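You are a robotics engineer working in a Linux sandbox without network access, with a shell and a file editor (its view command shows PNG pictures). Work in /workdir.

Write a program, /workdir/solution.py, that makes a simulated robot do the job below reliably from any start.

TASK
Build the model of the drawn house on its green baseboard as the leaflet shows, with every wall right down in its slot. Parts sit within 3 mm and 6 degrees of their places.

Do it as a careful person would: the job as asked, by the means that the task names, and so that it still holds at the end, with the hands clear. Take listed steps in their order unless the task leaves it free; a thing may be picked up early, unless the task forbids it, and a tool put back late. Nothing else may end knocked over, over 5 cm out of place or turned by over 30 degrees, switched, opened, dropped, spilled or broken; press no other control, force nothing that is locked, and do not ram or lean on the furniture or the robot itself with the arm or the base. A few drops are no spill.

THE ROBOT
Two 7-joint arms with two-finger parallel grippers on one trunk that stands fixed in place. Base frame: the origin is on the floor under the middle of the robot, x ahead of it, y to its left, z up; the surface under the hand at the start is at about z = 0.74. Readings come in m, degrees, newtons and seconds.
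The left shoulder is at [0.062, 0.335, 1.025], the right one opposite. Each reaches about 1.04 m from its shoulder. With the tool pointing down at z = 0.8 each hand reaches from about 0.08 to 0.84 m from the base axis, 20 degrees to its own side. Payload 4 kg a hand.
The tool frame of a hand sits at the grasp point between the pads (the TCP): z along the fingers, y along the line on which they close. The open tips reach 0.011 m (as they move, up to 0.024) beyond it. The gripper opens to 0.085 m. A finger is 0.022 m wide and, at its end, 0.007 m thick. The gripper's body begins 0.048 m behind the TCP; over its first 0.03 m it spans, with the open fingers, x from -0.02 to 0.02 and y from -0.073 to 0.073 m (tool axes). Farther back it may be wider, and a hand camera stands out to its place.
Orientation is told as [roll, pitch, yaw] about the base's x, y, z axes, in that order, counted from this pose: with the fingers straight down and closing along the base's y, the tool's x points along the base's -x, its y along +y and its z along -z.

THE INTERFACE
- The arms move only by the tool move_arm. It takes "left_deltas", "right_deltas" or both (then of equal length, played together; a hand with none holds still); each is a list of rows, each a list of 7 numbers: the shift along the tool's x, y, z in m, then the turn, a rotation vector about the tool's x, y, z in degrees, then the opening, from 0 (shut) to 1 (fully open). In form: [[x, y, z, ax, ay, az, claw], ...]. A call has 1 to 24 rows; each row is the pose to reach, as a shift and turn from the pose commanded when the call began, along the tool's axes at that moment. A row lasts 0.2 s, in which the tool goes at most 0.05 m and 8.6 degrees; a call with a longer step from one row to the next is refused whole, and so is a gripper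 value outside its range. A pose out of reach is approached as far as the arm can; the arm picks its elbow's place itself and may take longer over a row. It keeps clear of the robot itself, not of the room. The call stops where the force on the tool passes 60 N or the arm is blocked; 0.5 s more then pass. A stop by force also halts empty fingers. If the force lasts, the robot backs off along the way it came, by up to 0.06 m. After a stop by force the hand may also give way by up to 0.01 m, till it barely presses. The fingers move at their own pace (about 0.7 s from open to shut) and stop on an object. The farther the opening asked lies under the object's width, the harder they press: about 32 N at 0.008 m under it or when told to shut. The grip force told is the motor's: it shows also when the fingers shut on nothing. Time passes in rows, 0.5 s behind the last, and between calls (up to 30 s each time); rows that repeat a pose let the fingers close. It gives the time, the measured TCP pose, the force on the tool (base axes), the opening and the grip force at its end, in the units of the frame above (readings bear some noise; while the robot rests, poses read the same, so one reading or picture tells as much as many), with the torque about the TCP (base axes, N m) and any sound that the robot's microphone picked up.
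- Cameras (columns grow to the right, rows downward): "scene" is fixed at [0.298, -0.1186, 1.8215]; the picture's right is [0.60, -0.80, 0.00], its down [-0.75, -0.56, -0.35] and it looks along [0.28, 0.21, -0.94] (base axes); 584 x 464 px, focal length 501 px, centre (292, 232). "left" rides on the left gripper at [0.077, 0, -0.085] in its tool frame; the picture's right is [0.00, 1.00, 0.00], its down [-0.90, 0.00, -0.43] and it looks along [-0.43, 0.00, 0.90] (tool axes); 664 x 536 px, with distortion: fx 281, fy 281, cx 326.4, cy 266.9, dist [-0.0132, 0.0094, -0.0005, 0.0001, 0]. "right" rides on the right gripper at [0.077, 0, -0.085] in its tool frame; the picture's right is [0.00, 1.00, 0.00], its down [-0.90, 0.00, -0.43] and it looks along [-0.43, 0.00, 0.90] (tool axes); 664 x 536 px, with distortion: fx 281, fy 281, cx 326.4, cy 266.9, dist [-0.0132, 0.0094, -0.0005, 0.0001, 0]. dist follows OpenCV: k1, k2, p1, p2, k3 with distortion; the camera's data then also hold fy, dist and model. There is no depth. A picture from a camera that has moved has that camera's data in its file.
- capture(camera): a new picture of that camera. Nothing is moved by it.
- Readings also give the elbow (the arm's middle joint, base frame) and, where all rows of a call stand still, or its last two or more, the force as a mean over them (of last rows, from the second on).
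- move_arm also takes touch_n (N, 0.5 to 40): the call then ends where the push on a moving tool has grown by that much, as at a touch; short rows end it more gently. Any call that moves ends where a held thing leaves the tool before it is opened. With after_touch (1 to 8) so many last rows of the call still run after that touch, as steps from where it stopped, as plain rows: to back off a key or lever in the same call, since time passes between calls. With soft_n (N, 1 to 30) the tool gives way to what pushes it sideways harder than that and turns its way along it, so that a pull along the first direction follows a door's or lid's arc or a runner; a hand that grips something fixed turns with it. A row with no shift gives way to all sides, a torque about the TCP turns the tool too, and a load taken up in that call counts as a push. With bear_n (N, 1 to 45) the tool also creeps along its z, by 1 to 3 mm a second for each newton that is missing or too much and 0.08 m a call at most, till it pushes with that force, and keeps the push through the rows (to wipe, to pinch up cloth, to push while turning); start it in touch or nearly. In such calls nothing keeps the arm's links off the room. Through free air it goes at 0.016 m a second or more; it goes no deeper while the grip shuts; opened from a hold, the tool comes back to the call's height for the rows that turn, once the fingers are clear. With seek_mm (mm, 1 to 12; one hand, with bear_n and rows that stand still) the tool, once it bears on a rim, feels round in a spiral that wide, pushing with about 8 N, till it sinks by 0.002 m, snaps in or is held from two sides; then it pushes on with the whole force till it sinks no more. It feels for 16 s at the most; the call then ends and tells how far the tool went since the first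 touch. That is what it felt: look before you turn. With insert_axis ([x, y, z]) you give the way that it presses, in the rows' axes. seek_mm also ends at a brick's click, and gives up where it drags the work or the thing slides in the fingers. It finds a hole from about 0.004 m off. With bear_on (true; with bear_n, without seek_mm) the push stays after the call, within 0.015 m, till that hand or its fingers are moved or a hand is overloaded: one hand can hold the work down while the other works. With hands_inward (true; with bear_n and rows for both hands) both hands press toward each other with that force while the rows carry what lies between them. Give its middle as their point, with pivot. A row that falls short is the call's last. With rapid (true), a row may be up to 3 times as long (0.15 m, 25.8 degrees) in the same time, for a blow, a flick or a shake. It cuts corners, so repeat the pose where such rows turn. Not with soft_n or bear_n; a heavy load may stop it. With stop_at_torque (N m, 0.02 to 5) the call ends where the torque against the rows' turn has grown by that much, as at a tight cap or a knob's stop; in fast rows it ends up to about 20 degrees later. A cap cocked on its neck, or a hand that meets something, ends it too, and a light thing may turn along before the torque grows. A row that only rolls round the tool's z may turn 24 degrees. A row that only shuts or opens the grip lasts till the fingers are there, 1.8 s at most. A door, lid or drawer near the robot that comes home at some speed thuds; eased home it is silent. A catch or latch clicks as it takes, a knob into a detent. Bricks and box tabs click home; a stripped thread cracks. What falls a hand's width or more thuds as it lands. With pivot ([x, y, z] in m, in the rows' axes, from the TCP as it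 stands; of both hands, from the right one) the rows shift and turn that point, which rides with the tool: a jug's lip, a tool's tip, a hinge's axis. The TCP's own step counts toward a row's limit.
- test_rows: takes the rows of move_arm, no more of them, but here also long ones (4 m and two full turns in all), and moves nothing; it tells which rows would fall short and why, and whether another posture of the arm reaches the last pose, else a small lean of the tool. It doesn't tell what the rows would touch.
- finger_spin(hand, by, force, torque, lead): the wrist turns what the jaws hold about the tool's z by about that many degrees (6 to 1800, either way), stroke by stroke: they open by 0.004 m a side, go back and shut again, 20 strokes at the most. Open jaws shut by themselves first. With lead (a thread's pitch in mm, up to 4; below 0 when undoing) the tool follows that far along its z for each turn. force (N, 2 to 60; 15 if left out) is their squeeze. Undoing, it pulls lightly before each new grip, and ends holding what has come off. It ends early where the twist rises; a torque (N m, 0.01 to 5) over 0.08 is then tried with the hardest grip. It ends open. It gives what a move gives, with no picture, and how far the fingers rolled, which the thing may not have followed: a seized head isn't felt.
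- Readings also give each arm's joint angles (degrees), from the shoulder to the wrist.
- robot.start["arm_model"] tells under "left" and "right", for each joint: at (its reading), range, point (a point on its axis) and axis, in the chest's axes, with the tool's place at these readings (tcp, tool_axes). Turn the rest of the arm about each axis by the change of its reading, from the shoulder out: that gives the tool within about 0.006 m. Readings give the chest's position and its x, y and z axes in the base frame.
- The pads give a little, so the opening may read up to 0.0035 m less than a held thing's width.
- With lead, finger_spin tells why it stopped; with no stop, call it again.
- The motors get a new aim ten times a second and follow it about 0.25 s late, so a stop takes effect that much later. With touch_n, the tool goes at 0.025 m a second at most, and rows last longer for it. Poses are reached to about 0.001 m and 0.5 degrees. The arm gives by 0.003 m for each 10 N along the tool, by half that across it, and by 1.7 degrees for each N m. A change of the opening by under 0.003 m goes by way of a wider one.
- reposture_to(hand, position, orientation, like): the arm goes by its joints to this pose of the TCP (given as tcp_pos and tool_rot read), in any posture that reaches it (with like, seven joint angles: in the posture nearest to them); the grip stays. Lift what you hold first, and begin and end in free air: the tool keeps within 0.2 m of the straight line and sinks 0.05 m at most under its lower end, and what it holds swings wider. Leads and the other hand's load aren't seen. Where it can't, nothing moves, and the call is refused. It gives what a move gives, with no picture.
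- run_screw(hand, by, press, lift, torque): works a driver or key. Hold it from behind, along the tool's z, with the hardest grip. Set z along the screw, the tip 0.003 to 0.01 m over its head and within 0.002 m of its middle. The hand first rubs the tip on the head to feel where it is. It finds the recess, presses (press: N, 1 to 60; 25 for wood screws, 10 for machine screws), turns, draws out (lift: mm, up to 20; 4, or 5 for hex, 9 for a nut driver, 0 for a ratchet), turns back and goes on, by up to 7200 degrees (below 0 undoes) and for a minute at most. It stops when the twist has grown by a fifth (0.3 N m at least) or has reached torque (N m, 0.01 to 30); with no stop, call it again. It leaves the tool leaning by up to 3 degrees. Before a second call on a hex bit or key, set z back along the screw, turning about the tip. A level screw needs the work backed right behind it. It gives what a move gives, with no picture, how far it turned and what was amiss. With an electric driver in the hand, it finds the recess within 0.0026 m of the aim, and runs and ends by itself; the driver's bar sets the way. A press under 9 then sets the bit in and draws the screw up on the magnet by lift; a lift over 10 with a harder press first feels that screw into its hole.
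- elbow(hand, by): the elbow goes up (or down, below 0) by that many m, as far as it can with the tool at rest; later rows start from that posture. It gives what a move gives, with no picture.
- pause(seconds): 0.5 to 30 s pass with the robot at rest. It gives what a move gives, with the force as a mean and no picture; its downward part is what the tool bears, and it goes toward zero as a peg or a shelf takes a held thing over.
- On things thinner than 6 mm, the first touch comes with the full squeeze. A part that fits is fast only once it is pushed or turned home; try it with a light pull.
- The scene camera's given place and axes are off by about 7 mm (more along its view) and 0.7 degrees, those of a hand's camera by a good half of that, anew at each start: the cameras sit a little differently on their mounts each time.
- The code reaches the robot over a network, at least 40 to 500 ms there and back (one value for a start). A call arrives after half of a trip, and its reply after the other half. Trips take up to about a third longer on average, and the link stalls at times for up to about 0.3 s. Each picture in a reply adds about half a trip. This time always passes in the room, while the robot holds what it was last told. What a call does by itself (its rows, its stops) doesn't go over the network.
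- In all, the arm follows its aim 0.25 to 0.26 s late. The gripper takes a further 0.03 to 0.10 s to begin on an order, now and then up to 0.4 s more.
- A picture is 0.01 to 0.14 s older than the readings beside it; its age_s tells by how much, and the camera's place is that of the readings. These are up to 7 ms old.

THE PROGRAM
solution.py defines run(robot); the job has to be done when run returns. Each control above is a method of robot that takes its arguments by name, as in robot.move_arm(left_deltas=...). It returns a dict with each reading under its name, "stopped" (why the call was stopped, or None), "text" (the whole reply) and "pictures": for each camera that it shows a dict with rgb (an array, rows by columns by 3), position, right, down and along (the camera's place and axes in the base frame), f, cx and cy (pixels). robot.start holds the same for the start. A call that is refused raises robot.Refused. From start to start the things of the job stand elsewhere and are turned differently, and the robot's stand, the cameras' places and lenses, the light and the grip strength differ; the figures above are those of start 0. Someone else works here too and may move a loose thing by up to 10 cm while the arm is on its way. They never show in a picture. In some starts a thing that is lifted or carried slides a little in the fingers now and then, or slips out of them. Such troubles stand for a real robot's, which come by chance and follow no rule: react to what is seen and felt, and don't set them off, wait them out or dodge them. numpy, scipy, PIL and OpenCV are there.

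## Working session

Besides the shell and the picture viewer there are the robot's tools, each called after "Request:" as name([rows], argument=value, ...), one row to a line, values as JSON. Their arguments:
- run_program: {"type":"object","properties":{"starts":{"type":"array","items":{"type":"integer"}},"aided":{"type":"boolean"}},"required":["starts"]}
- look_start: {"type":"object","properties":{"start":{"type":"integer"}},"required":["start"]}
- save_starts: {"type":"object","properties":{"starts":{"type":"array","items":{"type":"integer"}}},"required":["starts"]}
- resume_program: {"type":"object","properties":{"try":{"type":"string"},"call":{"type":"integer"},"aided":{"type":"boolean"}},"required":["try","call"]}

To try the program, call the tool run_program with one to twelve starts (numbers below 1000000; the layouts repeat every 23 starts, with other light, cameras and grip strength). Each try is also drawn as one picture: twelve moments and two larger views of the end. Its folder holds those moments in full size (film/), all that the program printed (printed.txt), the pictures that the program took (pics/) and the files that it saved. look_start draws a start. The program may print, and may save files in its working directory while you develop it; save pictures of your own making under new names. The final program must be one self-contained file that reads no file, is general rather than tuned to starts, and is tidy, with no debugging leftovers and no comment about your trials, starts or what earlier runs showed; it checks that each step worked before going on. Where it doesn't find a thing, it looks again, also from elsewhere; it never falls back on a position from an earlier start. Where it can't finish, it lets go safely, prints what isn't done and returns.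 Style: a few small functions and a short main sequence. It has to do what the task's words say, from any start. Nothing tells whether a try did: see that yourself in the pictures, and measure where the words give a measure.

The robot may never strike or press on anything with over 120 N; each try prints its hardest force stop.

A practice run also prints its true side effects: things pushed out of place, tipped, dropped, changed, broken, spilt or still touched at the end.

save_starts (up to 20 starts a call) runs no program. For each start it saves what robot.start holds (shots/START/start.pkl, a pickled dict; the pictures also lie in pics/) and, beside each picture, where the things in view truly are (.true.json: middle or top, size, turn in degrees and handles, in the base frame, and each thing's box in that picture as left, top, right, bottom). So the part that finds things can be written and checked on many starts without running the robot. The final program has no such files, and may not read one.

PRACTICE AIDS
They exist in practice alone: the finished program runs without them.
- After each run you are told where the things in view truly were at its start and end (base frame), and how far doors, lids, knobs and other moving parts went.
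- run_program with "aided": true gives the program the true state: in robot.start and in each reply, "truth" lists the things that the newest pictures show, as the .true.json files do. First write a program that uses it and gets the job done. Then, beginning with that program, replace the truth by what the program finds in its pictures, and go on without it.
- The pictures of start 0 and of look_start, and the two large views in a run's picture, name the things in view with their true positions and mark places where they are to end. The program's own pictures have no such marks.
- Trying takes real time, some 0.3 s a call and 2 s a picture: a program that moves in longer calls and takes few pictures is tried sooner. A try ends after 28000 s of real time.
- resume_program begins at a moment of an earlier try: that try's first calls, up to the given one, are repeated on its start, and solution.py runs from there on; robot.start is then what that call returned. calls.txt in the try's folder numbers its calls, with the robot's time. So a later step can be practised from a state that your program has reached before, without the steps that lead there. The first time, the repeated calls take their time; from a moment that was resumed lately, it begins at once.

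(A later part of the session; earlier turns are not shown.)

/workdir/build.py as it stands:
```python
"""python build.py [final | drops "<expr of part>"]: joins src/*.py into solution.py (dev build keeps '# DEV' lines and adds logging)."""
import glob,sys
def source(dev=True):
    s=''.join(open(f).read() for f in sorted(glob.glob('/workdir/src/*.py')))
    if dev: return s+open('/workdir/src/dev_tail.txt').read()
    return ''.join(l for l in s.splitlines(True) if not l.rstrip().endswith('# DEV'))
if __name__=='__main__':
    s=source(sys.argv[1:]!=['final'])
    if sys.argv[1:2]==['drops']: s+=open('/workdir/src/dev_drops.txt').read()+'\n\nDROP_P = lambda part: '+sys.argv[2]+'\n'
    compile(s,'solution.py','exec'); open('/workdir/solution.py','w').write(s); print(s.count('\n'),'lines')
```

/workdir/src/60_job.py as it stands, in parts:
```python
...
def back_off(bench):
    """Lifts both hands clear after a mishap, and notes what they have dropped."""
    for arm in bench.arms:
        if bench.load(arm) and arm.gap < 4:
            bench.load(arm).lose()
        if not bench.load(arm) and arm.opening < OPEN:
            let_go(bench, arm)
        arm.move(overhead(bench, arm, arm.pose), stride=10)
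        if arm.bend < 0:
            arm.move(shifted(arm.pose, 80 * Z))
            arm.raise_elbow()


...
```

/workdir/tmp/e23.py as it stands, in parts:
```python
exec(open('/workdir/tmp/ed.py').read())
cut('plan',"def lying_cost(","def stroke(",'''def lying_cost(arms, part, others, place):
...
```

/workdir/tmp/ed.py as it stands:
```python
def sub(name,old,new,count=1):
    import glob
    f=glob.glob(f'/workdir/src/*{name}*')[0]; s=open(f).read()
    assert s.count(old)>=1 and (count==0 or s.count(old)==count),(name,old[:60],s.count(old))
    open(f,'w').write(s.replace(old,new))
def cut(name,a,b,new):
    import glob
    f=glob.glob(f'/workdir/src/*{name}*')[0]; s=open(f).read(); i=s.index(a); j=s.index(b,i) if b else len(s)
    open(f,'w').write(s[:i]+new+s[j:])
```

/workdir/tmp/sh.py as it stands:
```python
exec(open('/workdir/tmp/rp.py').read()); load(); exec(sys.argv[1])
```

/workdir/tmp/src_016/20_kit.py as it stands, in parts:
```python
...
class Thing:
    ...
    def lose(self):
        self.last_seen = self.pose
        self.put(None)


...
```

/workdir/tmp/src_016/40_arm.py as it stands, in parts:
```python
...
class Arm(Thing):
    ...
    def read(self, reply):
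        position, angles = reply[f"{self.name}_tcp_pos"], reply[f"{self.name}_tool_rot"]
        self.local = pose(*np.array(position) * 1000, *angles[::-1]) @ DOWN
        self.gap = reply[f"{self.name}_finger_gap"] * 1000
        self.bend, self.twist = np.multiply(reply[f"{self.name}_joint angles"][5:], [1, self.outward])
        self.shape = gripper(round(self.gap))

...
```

```bash
cd /workdir && grep -v relocate runs/018_start70/notes.txt | cut -c1-180
```

```text
   0 pushes 6 [38.40 47.40 47.50 48.20 48.50]
   0 drag long plain wall left [610.52 227.94 784.47 -118.09 135.85 0.00] [695.68 215.97 784.47 -118.09 135.85 0.00]
   5 push end [-0.95 -0.09 -0.93 0.00 0.10 -0.00] expected [757.76 207.25 756.73] -9.87
  15 fallen long plain wall 1.11 [745.19 208.01 752.80] [27.05 -4.80 12.80] up [-0.06 0.98 -0.17]
  23 fallen long plain wall 1.11 [745.32 208.43 753.11] [0.13 0.42 13.11] up [-0.05 0.98 -0.16]
  23 plan long plain wall left w 61 final False cost 30.36 lean 28.34 [544.30 520.00 744.00 69.28 69.28 69.28]
  28 at grip [-0.32 -0.63 -0.68 -0.26 -0.15 0.05] 61.20
  34 measure long plain wall 0.63 [-0.11 90.18 -1.04 -0.09 -2.49 -0.40] slip [1.18 -1.29 -1.45 -0.10 -2.12 -0.52] gap 61.20
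  37 measure long plain wall 0.70 [1.51 8.78 -1.03 0.04 -0.87 -0.15] slip [0.47 -0.34 -0.74 0.11 -0.92 0.02] gap 61.20
  38 down [0.14 0.39 0.91 0.10 0.21 -0.01]
  43 placed long plain wall [-0.44 0.00 1.01 0.00 0.10 0.00]
  43 plan long plain wall left w 61 final False cost 18.86 lean 45.00 [648.00 -132.30 792.00 69.28 -69.28 69.28]
  48 at grip [0.09 -0.50 0.17 0.05 -0.10 0.25] 60.90
  54 measure long plain wall 0.77 [90.92 0.15 -1.83 0.36 0.06 -0.14] slip [-0.66 0.38 0.17 0.28 0.09 0.08] gap 60.90
  57 measure long plain wall 0.81 [7.68 -1.10 2.74 -0.12 -0.00 -0.16] slip [0.12 0.02 0.02 0.02 0.03 0.03] gap 60.90
  58 down [0.10 -0.71 -0.24 0.07 0.05 0.21]
  63 placed long plain wall [0.00 -0.62 0.67 0.61 0.00 0.00]
  63 plan long plain wall right w 8 final True cost 5.61 lean 52.50 [729.07 -14.24 751.00 0.00 0.00 -89.70]
  69 at grip [-0.51 -0.63 -1.43 0.38 -0.20 0.13] 8.20
  75 measure long plain wall 0.92 [-4.29 3.99 82.00 0.40 -0.28 0.21] slip [-1.16 0.30 0.44 0.22 0.01 0.01] gap 8.20
  78 measure long plain wall 0.95 [1.00 1.62 13.69 0.21 0.15 0.21] slip [-0.19 0.17 -0.06 0.07 0.02 -0.00] gap 8.20
  79 down [-1.03 0.75 0.05 -0.19 0.13 -0.13]
  84 placed long plain wall [-0.05 0.01 0.04 -0.12 -0.07 -0.21]
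  84 plan wing end wall left w 8 final True cost 0.05 lean 0.00 [699.01 151.56 751.00 0.00 0.00 -0.06]
  89 at grip [-0.84 -0.77 -0.66 0.01 0.08 -0.10] 8.00
  95 measure wing end wall 0.91 [1.69 -0.95 80.79 0.02 -0.11 -0.14] slip [1.47 -0.23 -0.24 0.06 -0.16 0.10] gap 8.00
  98 measure wing end wall 0.90 [0.58 0.52 14.57 0.09 -0.02 0.13] slip [0.06 0.03 0.08 0.09 0.08 0.25] gap 8.00
  99 down [-0.54 -0.02 0.03 0.05 -0.17 0.20]
 104 placed wing end wall [0.04 0.13 -0.04 -0.20 -0.25 0.19]
 104 plan wing window wall left w 8 final True cost 0.09 lean 0.00 [676.49 96.08 751.00 -0.00 -0.00 -90.02]
 109 at grip [-0.36 -1.07 -0.95 -0.12 0.15 -0.21] 8.20
 115 measure wing window wall 0.91 [-1.59 -3.23 79.38 0.36 -0.06 -0.26] slip [0.48 0.24 -0.83 0.11 -0.03 -0.15] gap 8.20
 118 measure wing window wall 0.93 [-0.50 -3.14 14.87 -0.43 0.06 -0.25] slip [0.01 -0.01 0.14 -0.10 -0.10 0.01] gap 8.20
 119 down [-0.58 0.11 -0.00 0.22 -0.13 0.36]
 124 placed wing window wall [-0.19 0.25 0.05 0.18 -0.08 0.14]
 124 plan wing back wall left w 8 final True cost 0.27 lean 7.50 [720.99 95.87 751.00 -0.00 -0.00 -90.08]
 129 at grip [0.30 -0.92 0.68 0.13 -0.10 -0.08] 8.00
 134 measure wing back wall 0.87 [-2.48 1.34 82.97 -0.22 -0.48 -0.11] slip [0.63 -0.10 0.93 -0.20 -0.22 -0.17] gap 8.00
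 137 measure wing back wall 0.92 [-0.60 3.37 15.62 0.02 -0.42 -0.09] slip [0.01 0.28 -0.26 0.29 0.05 0.01] gap 8.00
 138 down [-0.07 0.80 -0.08 0.19 0.33 0.01]
 143 placed wing back wall [0.21 0.36 -0.20 0.13 -0.03 0.12]
 143 plan left column left w 15 final True cost 0.09 lean 0.00 [608.60 25.57 751.00 -0.00 -0.00 -90.08]
 149 at grip [0.02 -0.64 -0.83 -0.03 -0.14 -0.15] 14.50
 154 measure left column 0.75 [1.81 -0.23 80.90 0.50 -0.58 -0.19] slip [0.33 0.83 -0.53 0.59 -0.20 -0.00] gap 14.50
 157 measure left column 0.70 [-1.42 0.23 14.47 0.69 0.18 0.30] slip [-0.26 0.26 -0.27 0.52 0.03 0.00] gap 14.50
 158 down [-1.37 0.47 0.06 0.09 0.27 -0.13]
 163 placed left column [-0.32 0.21 -0.05 -0.03 -0.07 -0.02]
 163 plan right column right w 15 final True cost 0.11 lean 0.00 [608.76 -58.60 751.00 -0.00 -0.00 -112.58]
 169 at grip [1.21 0.10 1.23 0.04 0.16 -0.13] 14.60
 174 measure right column 0.63 [1.25 -1.94 83.96 0.07 -0.62 -0.16] slip [0.97 -0.13 1.10 0.07 -0.13 0.02] gap 14.60
 177 measure right column 0.55 [-0.62 1.88 14.61 -0.01 -0.12 -0.17] slip [0.17 0.22 0.54 -0.07 -0.22 0.01] gap 14.60
 178 down [-0.18 -0.23 0.40 0.02 0.01 -0.06]
 183 placed right column [-0.06 -0.65 -0.19 0.15 -0.07 -0.01]
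 187 recognise wing deck [0.84 0.65 0.50 0.40 0.34 0.06] [743.60 -214.82 740.00 -0.00 -0.00 -151.45]
 187 plan wing deck right w 14 final True cost 3.27 lean 22.50 [689.76 100.80 807.00 -0.00 -0.00 -90.08]
 192 at grip [-0.34 -0.99 0.42 0.40 0.10 -0.01] 14.10
 197 measure wing deck 0.93 [0.64 2.67 30.94 0.59 -0.27 -0.61] slip [-0.51 0.33 0.26 0.51 -0.07 -0.16] gap 14.10
 200 measure wing deck 0.90 [0.10 -1.00 13.09 -0.04 -0.18 0.10] slip [-0.08 0.05 -0.20 0.16 -0.09 0.00] gap 14.10
 201 down [-1.52 -0.10 -0.34 0.01 -0.06 0.17]
 206 placed wing deck [-0.41 -0.04 -0.12 0.13 0.16 0.02]
 210 recognise porch deck [0.87 0.84 0.26 0.24 0.12 0.11] [538.19 -173.96 740.00 0.00 0.00 172.06]
 210 plan porch deck right w 24 final True cost 0.37 lean 7.50 [665.85 -15.94 807.00 0.00 0.00 -89.92]
 215 at grip [0.73 -0.65 -0.54 0.11 -0.00 -0.07] 23.80
 220 measure porch deck 0.90 [5.04 -1.74 50.66 0.10 -0.08 -0.18] slip [0.54 -0.10 -0.94 0.21 -0.07 -0.19] gap 23.80
 223 measure porch deck 0.90 [1.40 0.13 13.48 0.06 -0.06 0.31] slip [-0.04 -0.07 0.32 -0.03 0.01 0.01] gap 23.80
 224 down [-0.10 0.21 -0.05 0.08 0.04 -0.15]
 229 placed porch deck [0.05 0.11 -0.04 -0.02 -0.06 -0.26]
 229 plan low glazed wall left w 8 final True cost 0.66 lean 15.11 [688.51 -64.39 817.00 -0.06 0.02 -0.10]
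 235 at grip [0.32 -0.27 -1.13 -0.18 0.33 -0.10] 8.00
 240 measure low glazed wall 0.82 [-0.94 1.80 45.61 0.22 0.09 0.23] slip [-0.33 0.11 -0.98 0.26 0.01 0.02] gap 8.00
 243 measure low glazed wall 0.74 [0.31 -0.38 15.08 0.24 -0.21 -0.25] slip [0.18 0.03 -0.13 0.01 -0.30 -0.03] gap 8.00
 244 down [1.43 -0.25 0.15 0.13 -0.51 0.19]
 249 placed low glazed wall [-0.15 -2.86 -0.16 -2.52 0.19 0.20]
```

```bash
cd /workdir && cat > tmp/e24.py <<'EOF'
exec(open('/workdir/tmp/ed.py').read())
sub('job','''    """Lifts both hands clear after a mishap, and notes what they have dropped."""
''','''    """Lifts both hands clear after a mishap, and notes what they have dropped or may have nudged."""
    if bench.under_way and bench.under_way.known and not bench.under_way.base:
        bench.under_way.lose()
''')
EOF
python tmp/e24.py && cp -r src tmp/src_019 && python build.py drops "0.5 if 'column' in part.name else 0.28"
```

```text
1630 lines
```

Request:
run_program(starts=[80,81,82,83,84,85,86,87,88,89,90,91], aided=true)

```text
start 80: the program did not end by itself; ended at 79 s after 39 calls; force stops 0; side effects: none; picture: runs/019_start80/film.png
truly, at the start (base frame, m): model baseboard middle [0.629, -0.085, 0.749], turned -91.0 degrees; arched door wall middle [0.605, 0.147, 0.777], turned -97.0 degrees; arched window wall middle [0.456, 0.165, 0.777], turned -97.0 degrees; tall glazed wall middle [0.506, 0.159, 0.777], turned -97.0 degrees; short plain wall middle [0.704, 0.134, 0.777], turned -97.0 degrees; long plain wall middle [0.57, 0.274, 0.777], turned -97.0 degrees; wing end wall middle [0.555, 0.153, 0.777], turned -97.0 degrees; wing back wall middle [0.62, 0.268, 0.777], turned -97.0 degrees; wing window wall middle [0.471, 0.286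, 0.777], turned -97.0 degrees; short upper wall middle [0.719, 0.256, 0.774], turned -97.0 degrees; long upper wall middle [0.67, 0.262, 0.774], turned -97.0 degrees; low glazed wall middle [0.655, 0.141, 0.774], turned -97.0 degrees; long boarded wall middle [0.521, 0.28, 0.774], turned -97.0 degrees; porch column middle [0.462, 0.002, 0.777], turned -81.0 degrees; porch column middle [0.47, -0.048, 0.777], turned -81.0 degrees; model staircase middle [0.468, -0.114, 0.766], turned 46.0 degrees
truly, at the end (base frame, m): model baseboard middle [0.629, -0.085, 0.749], turned -91.0 degrees; arched door wall middle [0.605, 0.147, 0.777], turned -97.0 degrees; arched window wall middle [0.456, 0.165, 0.777], turned -97.0 degrees; tall glazed wall middle [0.506, 0.159, 0.777], turned -97.0 degrees; short plain wall middle [0.704, 0.134, 0.777], turned -97.0 degrees; long plain wall middle [0.57, 0.274, 0.777], turned -97.0 degrees; wing end wall middle [0.555, 0.153, 0.777], turned -97.0 degrees; wing back wall middle [0.62, 0.268, 0.777], turned -97.0 degrees; wing window wall middle [0.471, 0.286, 0.777], turned -97.0 degrees; short upper wall middle [0.719, 0.256, 0.774], turned -97.0 degrees; long upper wall middle [0.67, 0.262, 0.774], turned -97.0 degrees; low glazed wall middle [0.655, 0.141, 0.774], turned -97.0 degrees; long boarded wall middle [0.521, 0.28, 0.774], turned -97.0 degrees; porch column middle [0.462, 0.002, 0.777], turned -81.0 degrees; porch column middle [0.47, -0.048, 0.777], turned -81.0 degrees; model staircase middle [0.468, -0.114, 0.766], turned 46.0 degrees

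start 81: the program ran to its end; ended at 740 s after 292 calls; force stops 0; side effects: none; picture: runs/019_start81/film.png
truly, at the start (base frame, m): model baseboard middle [0.735, 0.113, 0.749], turned -81.0 degrees; arched door wall middle [0.683, 0.346, 0.777], turned -92.0 degrees; arched window wall middle [0.533, 0.352, 0.777], turned -92.0 degrees; tall glazed wall middle [0.583, 0.35, 0.777], turned -92.0 degrees; short plain wall middle [0.783, 0.342, 0.777], turned -92.0 degrees; long plain wall middle [0.639, 0.47, 0.777], turned -92.0 degrees; wing end wall middle [0.633, 0.348, 0.777], turned -92.0 degrees; wing back wall middle [0.688, 0.468, 0.777], turned -92.0 degrees; wing window wall middle [0.539, 0.474, 0.777], turned -92.0 degrees; short upper wall middle [0.788, 0.464, 0.774], turned -92.0 degrees; long upper wall middle [0.738, 0.466, 0.774], turned -92.0 degrees; low glazed wall middle [0.733, 0.344, 0.774], turned -92.0 degrees; long boarded wall middle [0.589, 0.472, 0.774], turned -92.0 degrees; porch column middle [0.534, 0.076, 0.777], turned -99.0 degrees; porch column middle [0.526, 0.027, 0.777], turned -99.0 degrees; model staircase middle [0.536, 0.147, 0.766], turned -13.0 degrees
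truly, at the end (base frame, m): model baseboard middle [0.714, 0.102, 0.749], turned -74.0 degrees; arched door wall middle [0.721, 0.015, 0.781], turned 106.0 degrees; arched window wall middle [0.53, 0.357, 0.777], turned -93.0 degrees; tall glazed wall middle [0.766, 0.002, 0.781], turned -164.0 degrees; short plain wall middle [0.741, 0.095, 0.781], turned -164.0 degrees; long plain wall middle [0.637, 0.471, 0.777], turned -93.0 degrees; wing end wall middle [0.63, 0.351, 0.777], turned -93.0 degrees; wing back wall middle [0.686, 0.468, 0.777], turned -93.0 degrees; wing window wall middle [0.537, 0.477, 0.777], turned -93.0 degrees; short upper wall middle [0.786, 0.462, 0.774], turned -93.0 degrees; long upper wall middle [0.736, 0.465, 0.774], turned -93.0 degrees; low glazed wall middle [0.73, 0.345, 0.774], turned -93.0 degrees; long boarded wall middle [0.587, 0.474, 0.774], turned -93.0 degrees; porch column middle [0.534, 0.076, 0.777], turned -99.0 degrees; porch column middle [0.526, 0.027, 0.777], turned -99.0 degrees; model staircase middle [0.753, 0.049, 0.776], turned -74.0 degrees
Trying again: the arched window wall met something on its way down
Trying again: the arched window wall met something on its way down
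Trying again: the arched window wall met something on its way down
Trying again: the arched window wall met something on its way down
Trying again: the arched window wall met something on its way down
Trying again: the arched window wall met something on its way down
Trying again: the arched window wall met something on its way down
Giving up: the arched window wall does not go in
Trying again: the arched window wall does not go in
Not in place: staircase, tall glazed wall, arched window wall, long plain wall, wing end wall, wing window wall, wing back wall, left column, right column, wing deck, porch deck, low glazed wall, short upper wall, long boarded wall, long upper wall, wing storey, wing roof, main roof
calls 293 pics 106 cpu 114

start 82: the program ran to its end; ended at 2237 s after 839 calls; force stops 0; side effects: none; picture: runs/019_start82/film.png
truly, at the start (base frame, m): model baseboard middle [0.705, 0.063, 0.749], turned -90.0 degrees; arched door wall middle [0.681, 0.291, 0.777], turned -86.0 degrees; arched window wall middle [0.531, 0.282, 0.777], turned -86.0 degrees; tall glazed wall middle [0.581, 0.285, 0.777], turned -86.0 degrees; short plain wall middle [0.781, 0.298, 0.777], turned -86.0 degrees; long plain wall middle [0.624, 0.41, 0.777], turned -86.0 degrees; wing end wall middle [0.631, 0.288, 0.777], turned -86.0 degrees; wing back wall middle [0.673, 0.413, 0.777], turned -86.0 degrees; wing window wall middle [0.524, 0.404, 0.777], turned -86.0 degrees; short upper wall middle [0.773, 0.419, 0.774], turned -86.0 degrees; long upper wall middle [0.723, 0.416, 0.774], turned -86.0 degrees; low glazed wall middle [0.731, 0.295, 0.774], turned -86.0 degrees; long boarded wall middle [0.574, 0.407, 0.774], turned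 -86.0 degrees; porch column middle [0.564, 0.122, 0.777], turned -85.0 degrees; porch column middle [0.568, 0.072, 0.777], turned -85.0 degrees; model staircase middle [0.567, 0.202, 0.766], turned -162.0 degrees
truly, at the end (base frame, m): model baseboard middle [0.691, 0.066, 0.749], turned -93.0 degrees; arched window wall middle [0.673, 0.033, 0.781], turned -93.0 degrees; short plain wall middle [0.714, 0.05, 0.781], turned 177.0 degrees; wing end wall middle [0.73, 0.17, 0.781], turned -3.0 degrees; wing window wall middle [0.706, 0.115, 0.781], turned 87.0 degrees; short upper wall middle [0.713, 0.05, 0.844], turned 177.0 degrees; long boarded wall middle [0.671, 0.004, 0.844], turned 87.0 degrees; porch column middle [0.633, 0.049, 0.781], turned -72.0 degrees; porch column middle [0.629, -0.035, 0.781], turned -93.0 degrees; porch deck middle [0.689, 0.003, 0.826], turned -93.0 degrees; wing canopy middle [0.719, 0.12, 0.823], turned -93.0 degrees; wing upper storey middle [0.727, 0.113, 0.844], turned -93.0 degrees; skylight roof middle [0.728, 0.113, 0.87], turned 87.0 degrees; water tank roof middle [0.712, 0.002, 0.882], turned 87.0 degrees; slotted wall holder middle [0.652, 0.36, 0.747], turned -87.0 degrees
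Trying again: DEV DROP 8/16
Trying again: DEV DROP 16/14
Trying again: DEV DROP 25/30
Trying again: DEV DROP 13/9
Trying again: DEV DROP 8/9
Trying again: DEV DROP 11/7
Trying again: the left arm was stopped on its way
Trying again: the left arm was stopped on its way
Trying again: the left arm was stopped on its way
Trying again: the left arm was stopped on its way
Trying again: DEV DROP 14/13
The house is built.
calls 840 pics 285 cpu 450

start 83: the simulator could not run this start; take another

start 84: the program ran to its end; ended at 2622 s after 850 calls; force stops 0; side effects: none; picture: runs/019_start84/film.png
truly, at the start (base frame, m): model baseboard middle [0.634, -0.054, 0.749], turned -89.0 degrees; arched door wall middle [0.643, 0.186, 0.777], turned -85.0 degrees; arched window wall middle [0.493, 0.173, 0.777], turned -85.0 degrees; tall glazed wall middle [0.543, 0.177, 0.777], turned -85.0 degrees; short plain wall middle [0.742, 0.195, 0.777], turned -85.0 degrees; long plain wall middle [0.582, 0.303, 0.777], turned -85.0 degrees; wing end wall middle [0.593, 0.182, 0.777], turned -85.0 degrees; wing back wall middle [0.632, 0.308, 0.777], turned -85.0 degrees; wing window wall middle [0.482, 0.294, 0.777], turned -85.0 degrees; short upper wall middle [0.731, 0.316, 0.774], turned -85.0 degrees; long upper wall middle [0.682, 0.312, 0.774], turned -85.0 degrees; low glazed wall middle [0.692, 0.191, 0.774], turned -85.0 degrees; long boarded wall middle [0.532, 0.299, 0.774], turned -85.0 degrees; porch column middle [0.511, -0.035, 0.777], turned -99.0 degrees; porch column middle [0.503, -0.084, 0.777], turned -99.0 degrees; model staircase middle [0.773, -0.215, 0.766], turned -81.0 degrees
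truly, at the end (base frame, m): model baseboard middle [0.634, -0.054, 0.749], turned -89.0 degrees; arched window wall middle [0.618, -0.087, 0.781], turned -89.0 degrees; short plain wall middle [0.658, -0.068, 0.781], turned 1.0 degrees; wing window wall middle [0.645, -0.004, 0.781], turned -89.0 degrees; short upper wall middle [0.659, -0.068, 0.844], turned 1.0 degrees; long upper wall middle [0.699, -0.115, 0.844], turned 91.0 degrees; long boarded wall middle [0.619, -0.116, 0.844], turned -90.0 degrees; porch column middle [0.578, -0.158, 0.781], turned 12.0 degrees; porch column middle [0.578, -0.075, 0.781], turned -90.0 degrees; porch deck middle [0.637, -0.116, 0.826], turned -89.0 degrees; wing canopy middle [0.658, 0.003, 0.823], turned -89.0 degrees; wing upper storey middle [0.667, -0.004, 0.844], turned 91.0 degrees; skylight roof middle [0.667, -0.004, 0.87], turned -89.0 degrees; water tank roof middle [0.66, -0.116, 0.882], turned -90.0 degrees
Trying again: DEV DROP 8/5
Trying again: DEV DROP 11/30
Trying again: DEV DROP 5/5
Trying again: DEV DROP 14/12
Trying again: DEV DROP 5/15
Trying again: DEV DROP 33/28
The house is built.
calls 851 pics 293 cpu 736

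start 85: the simulator could not run this start; take another

start 86: the program ran to its end; ended at 2975 s after 992 calls; force stops 0; side effects: none; picture: runs/019_start86/film.png
truly, at the start (base frame, m): model baseboard middle [0.65, 0.006, 0.749], turned -87.0 degrees; arched door wall middle [0.656, 0.222, 0.777], turned -99.0 degrees; arched window wall middle [0.508, 0.246, 0.777], turned -99.0 degrees; tall glazed wall middle [0.558, 0.238, 0.777], turned -99.0 degrees; short plain wall middle [0.755, 0.205, 0.777], turned -99.0 degrees; long plain wall middle [0.627, 0.35, 0.777], turned -99.0 degrees; wing end wall middle [0.607, 0.23, 0.777], turned -99.0 degrees; wing back wall middle [0.676, 0.342, 0.777], turned -99.0 degrees; wing window wall middle [0.528, 0.366, 0.777], turned -99.0 degrees; short upper wall middle [0.775, 0.326, 0.774], turned -99.0 degrees; long upper wall middle [0.726, 0.334, 0.774], turned -99.0 degrees; low glazed wall middle [0.706, 0.214, 0.774], turned -99.0 degrees; long boarded wall middle [0.578, 0.358, 0.774], turned -99.0 degrees; porch column middle [0.511, 0.073, 0.777], turned -80.0 degrees; porch column middle [0.52, 0.024, 0.777], turned -80.0 degrees; model staircase middle [0.474, -0.044, 0.766], turned -45.0 degrees
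truly, at the end (base frame, m): model baseboard middle [0.65, 0.006, 0.749], turned -87.0 degrees; arched window wall middle [0.636, -0.027, 0.781], turned 93.0 degrees; tall glazed wall middle [0.679, -0.102, 0.781], turned -177.0 degrees; short plain wall middle [0.675, -0.006, 0.781], turned 3.0 degrees; wing window wall middle [0.66, 0.058, 0.781], turned 92.0 degrees; short upper wall middle [0.676, -0.007, 0.844], turned -177.0 degrees; low glazed wall middle [0.681, -0.103, 0.844], turned 3.0 degrees; long boarded wall middle [0.639, -0.057, 0.844], turned 93.0 degrees; porch column middle [0.595, -0.016, 0.781], turned 42.0 degrees; porch column middle [0.599, -0.1, 0.781], turned -79.0 degrees; porch deck middle [0.656, -0.056, 0.826], turned -87.0 degrees; wing canopy middle [0.673, 0.063, 0.823], turned -87.0 degrees; wing upper storey middle [0.683, 0.057, 0.844], turned -87.0 degrees; skylight roof middle [0.683, 0.056, 0.87], turned -87.0 degrees; water tank roof middle [0.678, -0.055, 0.882], turned 93.0 degrees
Trying again: DEV DROP 6/8
Trying again: the left arm was stopped on its way
Trying again: DEV DROP 20/17
Trying again: the left arm was stopped on its way
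Trying again: DEV DROP 15/12
Trying again: the left arm was stopped on its way
Trying again: DEV DROP 22/33
Trying again: the left column slipped out of the fingers
Trying again: DEV DROP 8/18
Trying again: DEV DROP 18/14
The house is built.
calls 993 pics 341 cpu 858

start 87: the program ran to its end; ended at 1331 s after 474 calls; force stops 0; side effects: none; picture: runs/019_start87/film.png
truly, at the start (base frame, m): model baseboard middle [0.693, -0.044, 0.749], turned -93.0 degrees; arched door wall middle [0.646, 0.21, 0.777], turned -81.0 degrees; arched window wall middle [0.498, 0.186, 0.777], turned -81.0 degrees; tall glazed wall middle [0.548, 0.194, 0.777], turned -81.0 degrees; short plain wall middle [0.745, 0.226, 0.777], turned -81.0 degrees; long plain wall middle [0.577, 0.322, 0.777], turned -81.0 degrees; wing end wall middle [0.597, 0.202, 0.777], turned -81.0 degrees; wing back wall middle [0.626, 0.33, 0.777], turned -81.0 degrees; wing window wall middle [0.478, 0.306, 0.777], turned -81.0 degrees; short upper wall middle [0.725, 0.347, 0.774], turned -81.0 degrees; long upper wall middle [0.676, 0.339, 0.774], turned -81.0 degrees; low glazed wall middle [0.696, 0.218, 0.774], turned -81.0 degrees; long boarded wall middle [0.528, 0.314, 0.774], turned -81.0 degrees; porch column middle [0.505, 0.041, 0.777], turned -77.0 degrees; porch column middle [0.516, -0.008, 0.777], turned -77.0 degrees; model staircase middle [0.488, -0.087, 0.766], turned -134.0 degrees
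truly, at the end (base frame, m): model baseboard middle [0.692, -0.044, 0.749], turned -94.0 degrees; arched door wall middle [0.671, -0.128, 0.781], turned -94.0 degrees; arched window wall middle [0.674, -0.076, 0.781], turned -94.0 degrees; tall glazed wall middle [0.709, -0.156, 0.781], turned 177.0 degrees; short plain wall middle [0.715, -0.059, 0.782], turned -4.0 degrees; long plain wall middle [0.752, -0.11, 0.781], turned 86.0 degrees; wing end wall middle [0.733, 0.06, 0.781], turned -3.0 degrees; wing back wall middle [0.751, 0.003, 0.781], turned 86.0 degrees; wing window wall middle [0.707, 0.006, 0.781], turned 87.0 degrees; short upper wall middle [0.725, 0.347, 0.774], turned -81.0 degrees; long upper wall middle [0.676, 0.339, 0.774], turned -81.0 degrees; low glazed wall middle [0.695, 0.218, 0.774], turned -81.0 degrees; long boarded wall middle [0.527, 0.314, 0.774], turned -81.0 degrees; porch column middle [0.63, -0.145, 0.781], turned -78.0 degrees; porch column middle [0.635, -0.06, 0.781], turned -94.0 degrees; model staircase middle [0.713, -0.108, 0.776], turned -94.0 degrees
Trying again: the staircase met something on its way down
Trying again: DEV DROP 11/13
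Trying again: DEV DROP 8/7
Trying again: DEV DROP 21/24
Trying again: no grip would take the wing back wall to its place
Trying again: no grip would take the wing back wall to its place
Trying again: no grip would take the wing back wall to its place
Trying again: no grip would take the wing back wall to its place
Trying again: no grip would take the wing back wall to its place
Trying again: no grip would take the wing back wall to its place
Giving up: no grip would take the wing back wall to its place
Not in place: wing back wall, wing deck, porch deck, low glazed wall, short upper wall, long boarded wall, long upper wall, wing storey, wing roof, main roof
calls 475 pics 160 cpu 260

start 88: the program ran to its end; ended at 4173 s after 1035 calls; force stops 0; side effects: hm column0 on the floor; picture: runs/019_start88/film.png
truly, at the start (base frame, m): model baseboard middle [0.716, 0.1, 0.749], turned -87.0 degrees; arched door wall middle [0.728, 0.342, 0.777], turned -88.0 degrees; arched window wall middle [0.578, 0.337, 0.777], turned -88.0 degrees; tall glazed wall middle [0.628, 0.339, 0.777], turned -88.0 degrees; short plain wall middle [0.828, 0.346, 0.777], turned -88.0 degrees; long plain wall middle [0.674, 0.463, 0.777], turned -88.0 degrees; wing end wall middle [0.678, 0.341, 0.777], turned -88.0 degrees; wing back wall middle [0.724, 0.464, 0.777], turned -88.0 degrees; wing window wall middle [0.574, 0.459, 0.777], turned -88.0 degrees; short upper wall middle [0.824, 0.467, 0.774], turned -88.0 degrees; long upper wall middle [0.774, 0.466, 0.774], turned -88.0 degrees; low glazed wall middle [0.778, 0.344, 0.774], turned -88.0 degrees; long boarded wall middle [0.624, 0.461, 0.774], turned -88.0 degrees; porch column middle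 [0.53, 0.178, 0.777], turned -90.0 degrees; porch column middle [0.529, 0.128, 0.777], turned -90.0 degrees; model staircase middle [0.576, 0.106, 0.766], turned 97.0 degrees
truly, at the end (base frame, m): model baseboard middle [0.695, 0.096, 0.749], turned -83.0 degrees; arched door wall middle [0.689, 0.009, 0.781], turned -83.0 degrees; arched window wall middle [0.683, 0.062, 0.781], turned -83.0 degrees; tall glazed wall middle [0.732, -0.01, 0.781], turned -173.0 degrees; short plain wall middle [0.721, 0.085, 0.781], turned -173.0 degrees; long plain wall middle [0.766, 0.042, 0.781], turned -83.0 degrees; wing end wall middle [0.716, 0.206, 0.781], turned 7.0 degrees; wing back wall middle [0.744, 0.153, 0.781], turned -83.0 degrees; wing window wall middle [0.701, 0.147, 0.781], turned 97.0 degrees; short upper wall middle [0.844, 0.468, 0.758], turned -89.0 degrees; long upper wall middle [0.797, 0.468, 0.762], turned -88.0 degrees; low glazed wall middle [0.805, 0.345, 0.758], turned -88.0 degrees; long boarded wall middle [0.625, 0.461, 0.774], turned -88.0 degrees; porch column middle [0.216, 0.156, 0.008], turned -165.0 degrees; porch column middle [0.642, 0.07, 0.781], turned -105.0 degrees; model staircase middle [0.726, 0.037, 0.776], turned -83.0 degrees
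Trying again: DEV DROP 9/16
Trying again: DEV DROP 13/29
Trying again: the left arm was stopped on its way
Trying again: cannot find the right column
Trying again: cannot find the right column
Trying again: cannot find the right column
Trying again: cannot find the right column
Trying again: cannot find the right column
Trying again: cannot find the right column
Trying again: cannot find the right column
Giving up: cannot find the right column
Not in place: right column, wing deck, porch deck, low glazed wall, short upper wall, long boarded wall, long upper wall, wing storey, wing roof, main roof
calls 1036 pics 437 cpu 1576

start 89: the program ran to its end; ended at 1991 s after 714 calls; force stops 0; side effects: none; picture: runs/019_start89/film.png
truly, at the start (base frame, m): model baseboard middle [0.715, -0.088, 0.749], turned -86.0 degrees; arched door wall middle [0.681, 0.132, 0.777], turned -88.0 degrees; arched window wall middle [0.532, 0.127, 0.777], turned -88.0 degrees; tall glazed wall middle [0.582, 0.128, 0.777], turned -88.0 degrees; short plain wall middle [0.781, 0.135, 0.777], turned -88.0 degrees; long plain wall middle [0.627, 0.252, 0.777], turned -88.0 degrees; wing end wall middle [0.632, 0.13, 0.777], turned -88.0 degrees; wing back wall middle [0.677, 0.254, 0.777], turned -88.0 degrees; wing window wall middle [0.528, 0.249, 0.777], turned -88.0 degrees; short upper wall middle [0.777, 0.257, 0.774], turned -88.0 degrees; long upper wall middle [0.727, 0.255, 0.774], turned -88.0 degrees; low glazed wall middle [0.731, 0.133, 0.774], turned -88.0 degrees; long boarded wall middle [0.577, 0.25, 0.774], turned -88.0 degrees; porch column middle [0.465, -0.142, 0.777], turned -88.0 degrees; porch column middle [0.466, -0.192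, 0.777], turned -88.0 degrees; model staircase middle [0.629, -0.272, 0.766], turned 90.0 degrees
truly, at the end (base frame, m): model baseboard middle [0.694, -0.088, 0.749], turned -91.0 degrees; arched window wall middle [0.677, -0.121, 0.781], turned -91.0 degrees; short plain wall middle [0.718, -0.102, 0.781], turned -1.0 degrees; wing window wall middle [0.707, -0.037, 0.781], turned 89.0 degrees; short upper wall middle [0.717, -0.103, 0.845], turned -2.0 degrees; long upper wall middle [0.756, -0.153, 0.844], turned 88.0 degrees; long boarded wall middle [0.676, -0.151, 0.844], turned -92.0 degrees; porch column middle [0.638, -0.107, 0.781], turned 66.0 degrees; porch column middle [0.635, -0.191, 0.781], turned -82.0 degrees; porch deck middle [0.694, -0.151, 0.826], turned -92.0 degrees; wing canopy middle [0.719, -0.031, 0.823], turned -91.0 degrees; wing upper storey middle [0.728, -0.038, 0.844], turned -91.0 degrees; skylight roof middle [0.728, -0.038, 0.87], turned -91.0 degrees; water tank roof middle [0.716, -0.15, 0.883], turned -91.0 degrees
Trying again: the arched window wall met something on its way down
Trying again: DEV DROP 8/15
Trying again: DEV DROP 16/31
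Trying again: DEV DROP 7/6
The house is built.
calls 715 pics 255 cpu 404

start 90: the program ran to its end; ended at 2151 s after 695 calls; force stops 0; side effects: none; picture: runs/019_start90/film.png
truly, at the start (base frame, m): model baseboard middle [0.629, 0.049, 0.749], turned -74.0 degrees; arched door wall middle [0.6, 0.284, 0.777], turned -82.0 degrees; arched window wall middle [0.451, 0.264, 0.777], turned -82.0 degrees; tall glazed wall middle [0.501, 0.271, 0.777], turned -82.0 degrees; short plain wall middle [0.699, 0.297, 0.777], turned -82.0 degrees; long plain wall middle [0.535, 0.398, 0.777], turned -82.0 degrees; wing end wall middle [0.551, 0.277, 0.777], turned -82.0 degrees; wing back wall middle [0.584, 0.405, 0.777], turned -82.0 degrees; wing window wall middle [0.436, 0.385, 0.777], turned -82.0 degrees; short upper wall middle [0.683, 0.418, 0.774], turned -82.0 degrees; long upper wall middle [0.634, 0.411, 0.774], turned -82.0 degrees; low glazed wall middle [0.65, 0.29, 0.774], turned -82.0 degrees; long boarded wall middle [0.485, 0.392, 0.774], turned -82.0 degrees; porch column middle [0.437, 0.062, 0.777], turned -103.0 degrees; porch column middle [0.425, 0.014, 0.777], turned -103.0 degrees; model staircase middle [0.601, -0.225, 0.766], turned 108.0 degrees
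truly, at the end (base frame, m): model baseboard middle [0.629, 0.049, 0.749], turned -74.0 degrees; arched window wall middle [0.622, 0.013, 0.781], turned -74.0 degrees; short plain wall middle [0.656, 0.042, 0.781], turned 16.0 degrees; short upper wall middle [0.654, 0.041, 0.845], turned -164.0 degrees; long boarded wall middle [0.629, -0.017, 0.844], turned 106.0 degrees; porch column middle [0.58, 0.015, 0.781], turned -168.0 degrees; porch deck middle [0.647, -0.012, 0.826], turned -74.0 degrees; wing canopy middle [0.637, 0.109, 0.823], turned -75.0 degrees; wing upper storey middle [0.648, 0.105, 0.844], turned 105.0 degrees; skylight roof middle [0.648, 0.104, 0.87], turned -74.0 degrees; water tank roof middle [0.668, -0.003, 0.883], turned -74.0 degrees; slotted wall holder middle [0.566, 0.35, 0.747], turned -82.0 degrees
Trying again: DEV DROP 29/29
Trying again: DEV DROP 12/10
Trying again: DEV DROP 9/5
Trying again: DEV DROP 12/28
Trying again: the left arm was stopped on its way
Trying again: DEV DROP 13/13
The house is built.
calls 696 pics 242 cpu 376

start 91: the program ran to its end; ended at 2132 s after 756 calls; force stops 0; side effects: none; picture: runs/019_start91/film.png
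truly, at the start (base frame, m): model baseboard middle [0.685, -0.03, 0.749], turned 104.0 degrees; arched door wall middle [0.658, 0.201, 0.777], turned -86.0 degrees; arched window wall middle [0.508, 0.192, 0.777], turned -86.0 degrees; tall glazed wall middle [0.558, 0.195, 0.777], turned -86.0 degrees; short plain wall middle [0.758, 0.208, 0.777], turned -86.0 degrees; long plain wall middle [0.6, 0.32, 0.777], turned -86.0 degrees; wing end wall middle [0.608, 0.198, 0.777], turned -86.0 degrees; wing back wall middle [0.65, 0.323, 0.777], turned -86.0 degrees; wing window wall middle [0.5, 0.313, 0.777], turned -86.0 degrees; short upper wall middle [0.75, 0.33, 0.774], turned -86.0 degrees; long upper wall middle [0.7, 0.326, 0.774], turned -86.0 degrees; low glazed wall middle [0.708, 0.205, 0.774], turned -86.0 degrees; long boarded wall middle [0.55, 0.317, 0.774], turned -86.0 degrees; porch column middle [0.511, -0.051, 0.777], turned -83.0 degrees; porch column middle [0.517, -0.101, 0.777], turned -83.0 degrees; model staircase middle [0.507, 0.04, 0.766], turned 97.0 degrees
truly, at the end (base frame, m): model baseboard middle [0.685, -0.03, 0.749], turned 104.0 degrees; arched door wall middle [0.679, 0.057, 0.781], turned -75.0 degrees; tall glazed wall middle [0.634, 0.07, 0.781], turned 15.0 degrees; long plain wall middle [0.607, 0.014, 0.781], turned -76.0 degrees; wing back wall middle [0.644, -0.093, 0.781], turned -75.0 degrees; long upper wall middle [0.607, 0.014, 0.844], turned -75.0 degrees; low glazed wall middle [0.634, 0.071, 0.844], turned 15.0 degrees; long boarded wall middle [0.685, 0.035, 0.844], turned 105.0 degrees; porch column middle [0.714, 0.085, 0.781], turned -58.0 degrees; porch deck middle [0.667, 0.03, 0.826], turned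 105.0 degrees; wing canopy middle [0.675, -0.09, 0.823], turned 104.0 degrees; wing upper storey middle [0.665, -0.085, 0.844], turned -76.0 degrees; skylight roof middle [0.664, -0.084, 0.87], turned -76.0 degrees; water tank roof middle [0.646, 0.025, 0.882], turned -75.0 degrees
Trying again: DEV DROP 11/17
Trying again: DEV DROP 15/12
Trying again: DEV DROP 11/8
Trying again: DEV DROP 11/10
Trying again: DEV DROP 6/7
Trying again: DEV DROP 6/17
Trying again: DEV DROP 19/17
Trying again: DEV DROP 10/10
The house is built.
calls 757 pics 260 cpu 445
```

```bash
cd /workdir && python build.py final; python tmp/dr.py "019*" | cut -c1-520
```

```text
1497 lines
== 019_start80Traceback (most recent call last):
  File "/workdir/tmp/dr.py", line 4, in <module>
    for l in open(d+'/notes.txt'):
             ~~~~^^^^^^^^^^^^^^^^
FileNotFoundError: [Errno 2] No such file or directory: '/workdir/runs/019_start80/notes.txt'
```

```bash
cd /workdir && ls -la runs/019_start80 runs/019_start83 runs/019_start85 2>&1 | cut -c1-100; cat runs/019_start80/printed.txt | tail; tail -5 runs/019_start80/calls.txt; ls -ld --time-style=full-iso runs/019*/film.png | cut -c30-; ls -l --time-style=full-iso runs/019_start80/pics | tail -3; dmesg 2>/dev/null | tail -5; free -m; python tmp/sum.py "019_start81" | cut -c1-1200
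```

```text
runs/019_start80:
total 1520
drwxr-xr-x  4 agent agent    4096 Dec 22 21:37 .
drwxr-xr-x 61 agent agent    4096 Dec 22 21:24 ..
-rw-r--r--  1 agent agent     721 Jan  1  1970 calls.txt
drwxr-xr-x  2 agent agent    4096 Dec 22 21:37 film
-rw-r--r--  1 agent agent 1452350 Jan  1  1970 film.png
drwxr-xr-x  2 agent agent    4096 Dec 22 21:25 pics
-rw-r--r--  1 agent agent       0 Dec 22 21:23 printed.txt
-rw-r--r--  1 agent agent   79202 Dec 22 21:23 solution.py

runs/019_start83:
total 96
drwxr-xr-x  4 agent agent  4096 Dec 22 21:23 .
drwxr-xr-x 61 agent agent  4096 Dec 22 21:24 ..
drwxr-xr-x  2 agent agent  4096 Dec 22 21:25 .link
drwxr-xr-x  2 agent agent  4096 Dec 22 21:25 pics
-rw-r--r--  1 agent agent     0 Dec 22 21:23 printed.txt
-rw-r--r--  1 agent agent 79202 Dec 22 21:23 solution.py

runs/019_start85:
total 96
drwxr-xr-x  4 agent agent  4096 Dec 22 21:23 .
drwxr-xr-x 61 agent agent  4096 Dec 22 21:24 ..
drwxr-xr-x  2 agent agent  4096 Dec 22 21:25 .link
drwxr-xr-x  2 agent agent  4096 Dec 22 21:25 pics
-rw-r--r--  1 agent agent     0 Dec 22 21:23 printed.txt
-rw-r--r--  1 agent agent 79202 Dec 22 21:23 solution.py
35 72.7 s capture
36 77.0 s move_arm
37 77.2 s capture
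38 79.0 s move_arm
39 79.1 s capture
350 1970-01-01 00:00:00.000000000 +0000 runs/019_start80/film.png
921 1970-01-01 00:00:00.000000000 +0000 runs/019_start81/film.png
608 1970-01-01 00:00:00.000000000 +0000 runs/019_start82/film.png
918 1970-01-01 00:00:00.000000000 +0000 runs/019_start84/film.png
716 1970-01-01 00:00:00.000000000 +0000 runs/019_start86/film.png
516 1970-01-01 00:00:00.000000000 +0000 runs/019_start87/film.png
096 1970-01-01 00:00:00.000000000 +0000 runs/019_start88/film.png
927 1970-01-01 00:00:00.000000000 +0000 runs/019_start89/film.png
370 1970-01-01 00:00:00.000000000 +0000 runs/019_start90/film.png
763 1970-01-01 00:00:00.000000000 +0000 runs/019_start91/film.png
-rw-r--r-- 1 agent agent 440187 1970-01-01 00:00:00.000000000 +0000 048_right.png
-rw-r--r-- 1 agent agent    279 1970-01-01 00:00:00.000000000 +0000 051_right.json
-rw-r--r-- 1 agent agent 470669 1970-01-01 00:00:00.000000000 +0000 051_right.png
               total        used        free      shared  buff/cache   available
Mem:            3987         402        3540          13         279        3584
Swap:              0           0           0
== 019_start81
50 s L16/0 VIA: r.87 m.88 m.93 D(1.0,-0.5,0.7) r.90 b.82 P(0.8,-0.2,0.0,0.3°)
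69 s L16/15: r.71 m.78(0.8,-2.3,-0.7°) m.82 D(-0.5,-0.7,0.6) r.88 b.96 P(0.0,0.0,0.2,0.1°)
88 tgw L8/22: r.93 r.86 m.71 m.71 D(0.5,-0.6,0.4) r.77 b.89 P(-0.1,-0.3,0.3,0.4°)
109 spw L70/8: r.80 r.94 m.83 m.85 D(-0.4,0.0,0.0) r.91 b.91 P(-0.3,-0.1,0.1,0.1°)
128 adw L8/15: r.88 r.90 m.92(1.4,-0.3,-0.3°) m.94 D(-0.3,-0.4,4.6) m.94 D(-0.2,-0.5,5.0) <150 the left tool went since the first touch: [-0.0036, -0.0018, -0.0006] [3.30 2.10 7.10]> seek [-0.81 1.81 -0.83] r.89 b.86 P(-0.1,-0.3,0.0,0.2°)
155 aww L8/0: r.96 r.88 m.64(0.3,2.5,1.2°) !!168 the arched window wall met something on its way down!!
170 aww L8/1: m.64 !!175 the arched window wall met something on its way down!!
177 aww L8/1: m.61 !!182 the arched window wall met something on its way down!!
184 aww L8/1: m.62 !!189 the arched window wall met something on its way down!!
191 aww L8/1: m.64(-0.2,-1.9,0.7°) !!196 the arched window wall met something on its way down!!
198 aww L8/1: m.62 !!203 the arched window wall met something on its way down!!
205 aww L8/1: m.64 !!210 the arched window wall met something on its way down!!
212 aww L8/0: m.62(-0.7,2.3,1.5°) m.57 D(-0.3,0.7,17.3) m.55 D(-0.1,0.1,17.4) <225 the left tool went since the first touch: [0.0, -0.0009, -0.0019] [1.30 3.20 7.80]> seek [-1.10 -0.57 15.47] m.62(6.0,1.8,0.8°) D(5.3,0.2,17.2) <230 the left tool went since the first touch: [-0.0019, -0.0013, -0.0015] [4.50 0.90 5.00]> seek [4.71 1.30 15.73] m.59(-0.4,2.3,0.5°) D(4.0,0.4,18.6) <235 the left tool went since the first touch: [0.0002, -0.0007, -0.0015] [0.20 3.50 6.70]> seek [3.56 -0.53 16.74] !!237 the arched window wall does not go in!! r.92 m.63(-5.9,0.1,0.5°) r.91 m.64 D(-0.2,1.2,17.4) r.92 m.67(-0.0,-4.0,0.3°) D(-0.3,1.2,13.1) <254 the left tool went since the first touch: [-0.0022, -0.0021, -0.0009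] [2.80 -0.40 7.80]> seek [2.64 -0.96 12.36] r.92 m.62 D(2.5,-1.3,13.1) <259 the left tool went since the first touch: [-0.0014, 0.0028, -0.0008] [-1.60 -4.80 9.30]> seek [-0.06 -2.31 12.21] r.89 m.65(-0.9,0.5,1.3°) D(-1.8,0.1,13.0) <264 the left tool went since the first touch: [-0.0014, 0.0027, -0.0007] [-0.10 -6.10 8.90]> seek [-3.97 -0.64 11.89] !!266 the arched window wall does not go in!! r.91 m.70(0.6,3.0,-1.6°) r.89 m.74(-0.2,-5.1,0.4°) D(-1.0,0.0,9.8) r.87 m.70(-0.9,-0.8,1.2°) 
```

```bash
cd /workdir && awk '$1>=155 && $1<=176' runs/019_start81/notes.txt | cut -c1-200; python tmp/sh.py "
r=(19,81); I=[s['i'] for s in rd(r)[1] if s['what']=='measure' and s['name']=='arched window wall']; print(I)
show([(r,I[0],'arched window wall'),(r,I[2],'arched window wall')],half=110,cols=4,scale=0.85)"
```

```text
 155 relocate baseboard 0.86 [715.90 109.39 740.00 0.00 0.00 -76.08]
 155 relocate arched door wall 0.89 [85.62 -15.67 11.03 0.10 0.39 -179.81]
 155 placed arched door wall [-0.12 -0.33 0.03 -0.25 0.06 0.19]
 155 plan arched window wall left w 8 final True cost 1.21 lean 0.00 [708.30 73.51 751.00 0.00 0.00 103.92]
 158 relocate wall rack 0.96 [660.99 407.88 740.00 -0.00 -0.00 -92.48]
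 158 relocate arched window wall 0.88 [60.84 -124.87 7.19 0.12 -0.12 -0.09]
 161 at grip [0.53 -1.01 -0.80 0.22 0.02 0.24] 8.00
 167 relocate baseboard 0.87 [715.73 109.21 740.00 0.00 0.00 -76.11]
 167 measure arched window wall 0.64 [2.93 3.79 84.08 0.30 1.10 -0.36] slip [0.26 -0.09 2.51 0.06 1.23 -0.20] gap 8.00
 168    >> 422.20 stopped in row 15 (left hand): touch [-0.40 -0.90 0.80]
 168 MISHAP the arched window wall met something on its way down
 170 plan arched window wall left w 8 final True cost 0.95 lean 1.04 [708.12 73.33 751.00 0.00 0.00 103.89]
 174 relocate baseboard 0.88 [715.70 109.49 740.00 0.00 0.00 -76.10]
 174 measure arched window wall 0.64 [2.85 2.16 81.33 0.08 0.08 -0.04] slip [-0.42 0.00 0.41 0.03 0.38 -0.15] gap 8.00
 175    >> 434.30 stopped in row 14 (left hand): touch [0.80 -0.60 -0.40]
 175 MISHAP the arched window wall met something on its way down
[167, 174, 181, 188, 195, 202, 209, 216, 219, 223, 228, 233, 245, 248, 252, 257, 262, 272, 275, 279, 284]
```

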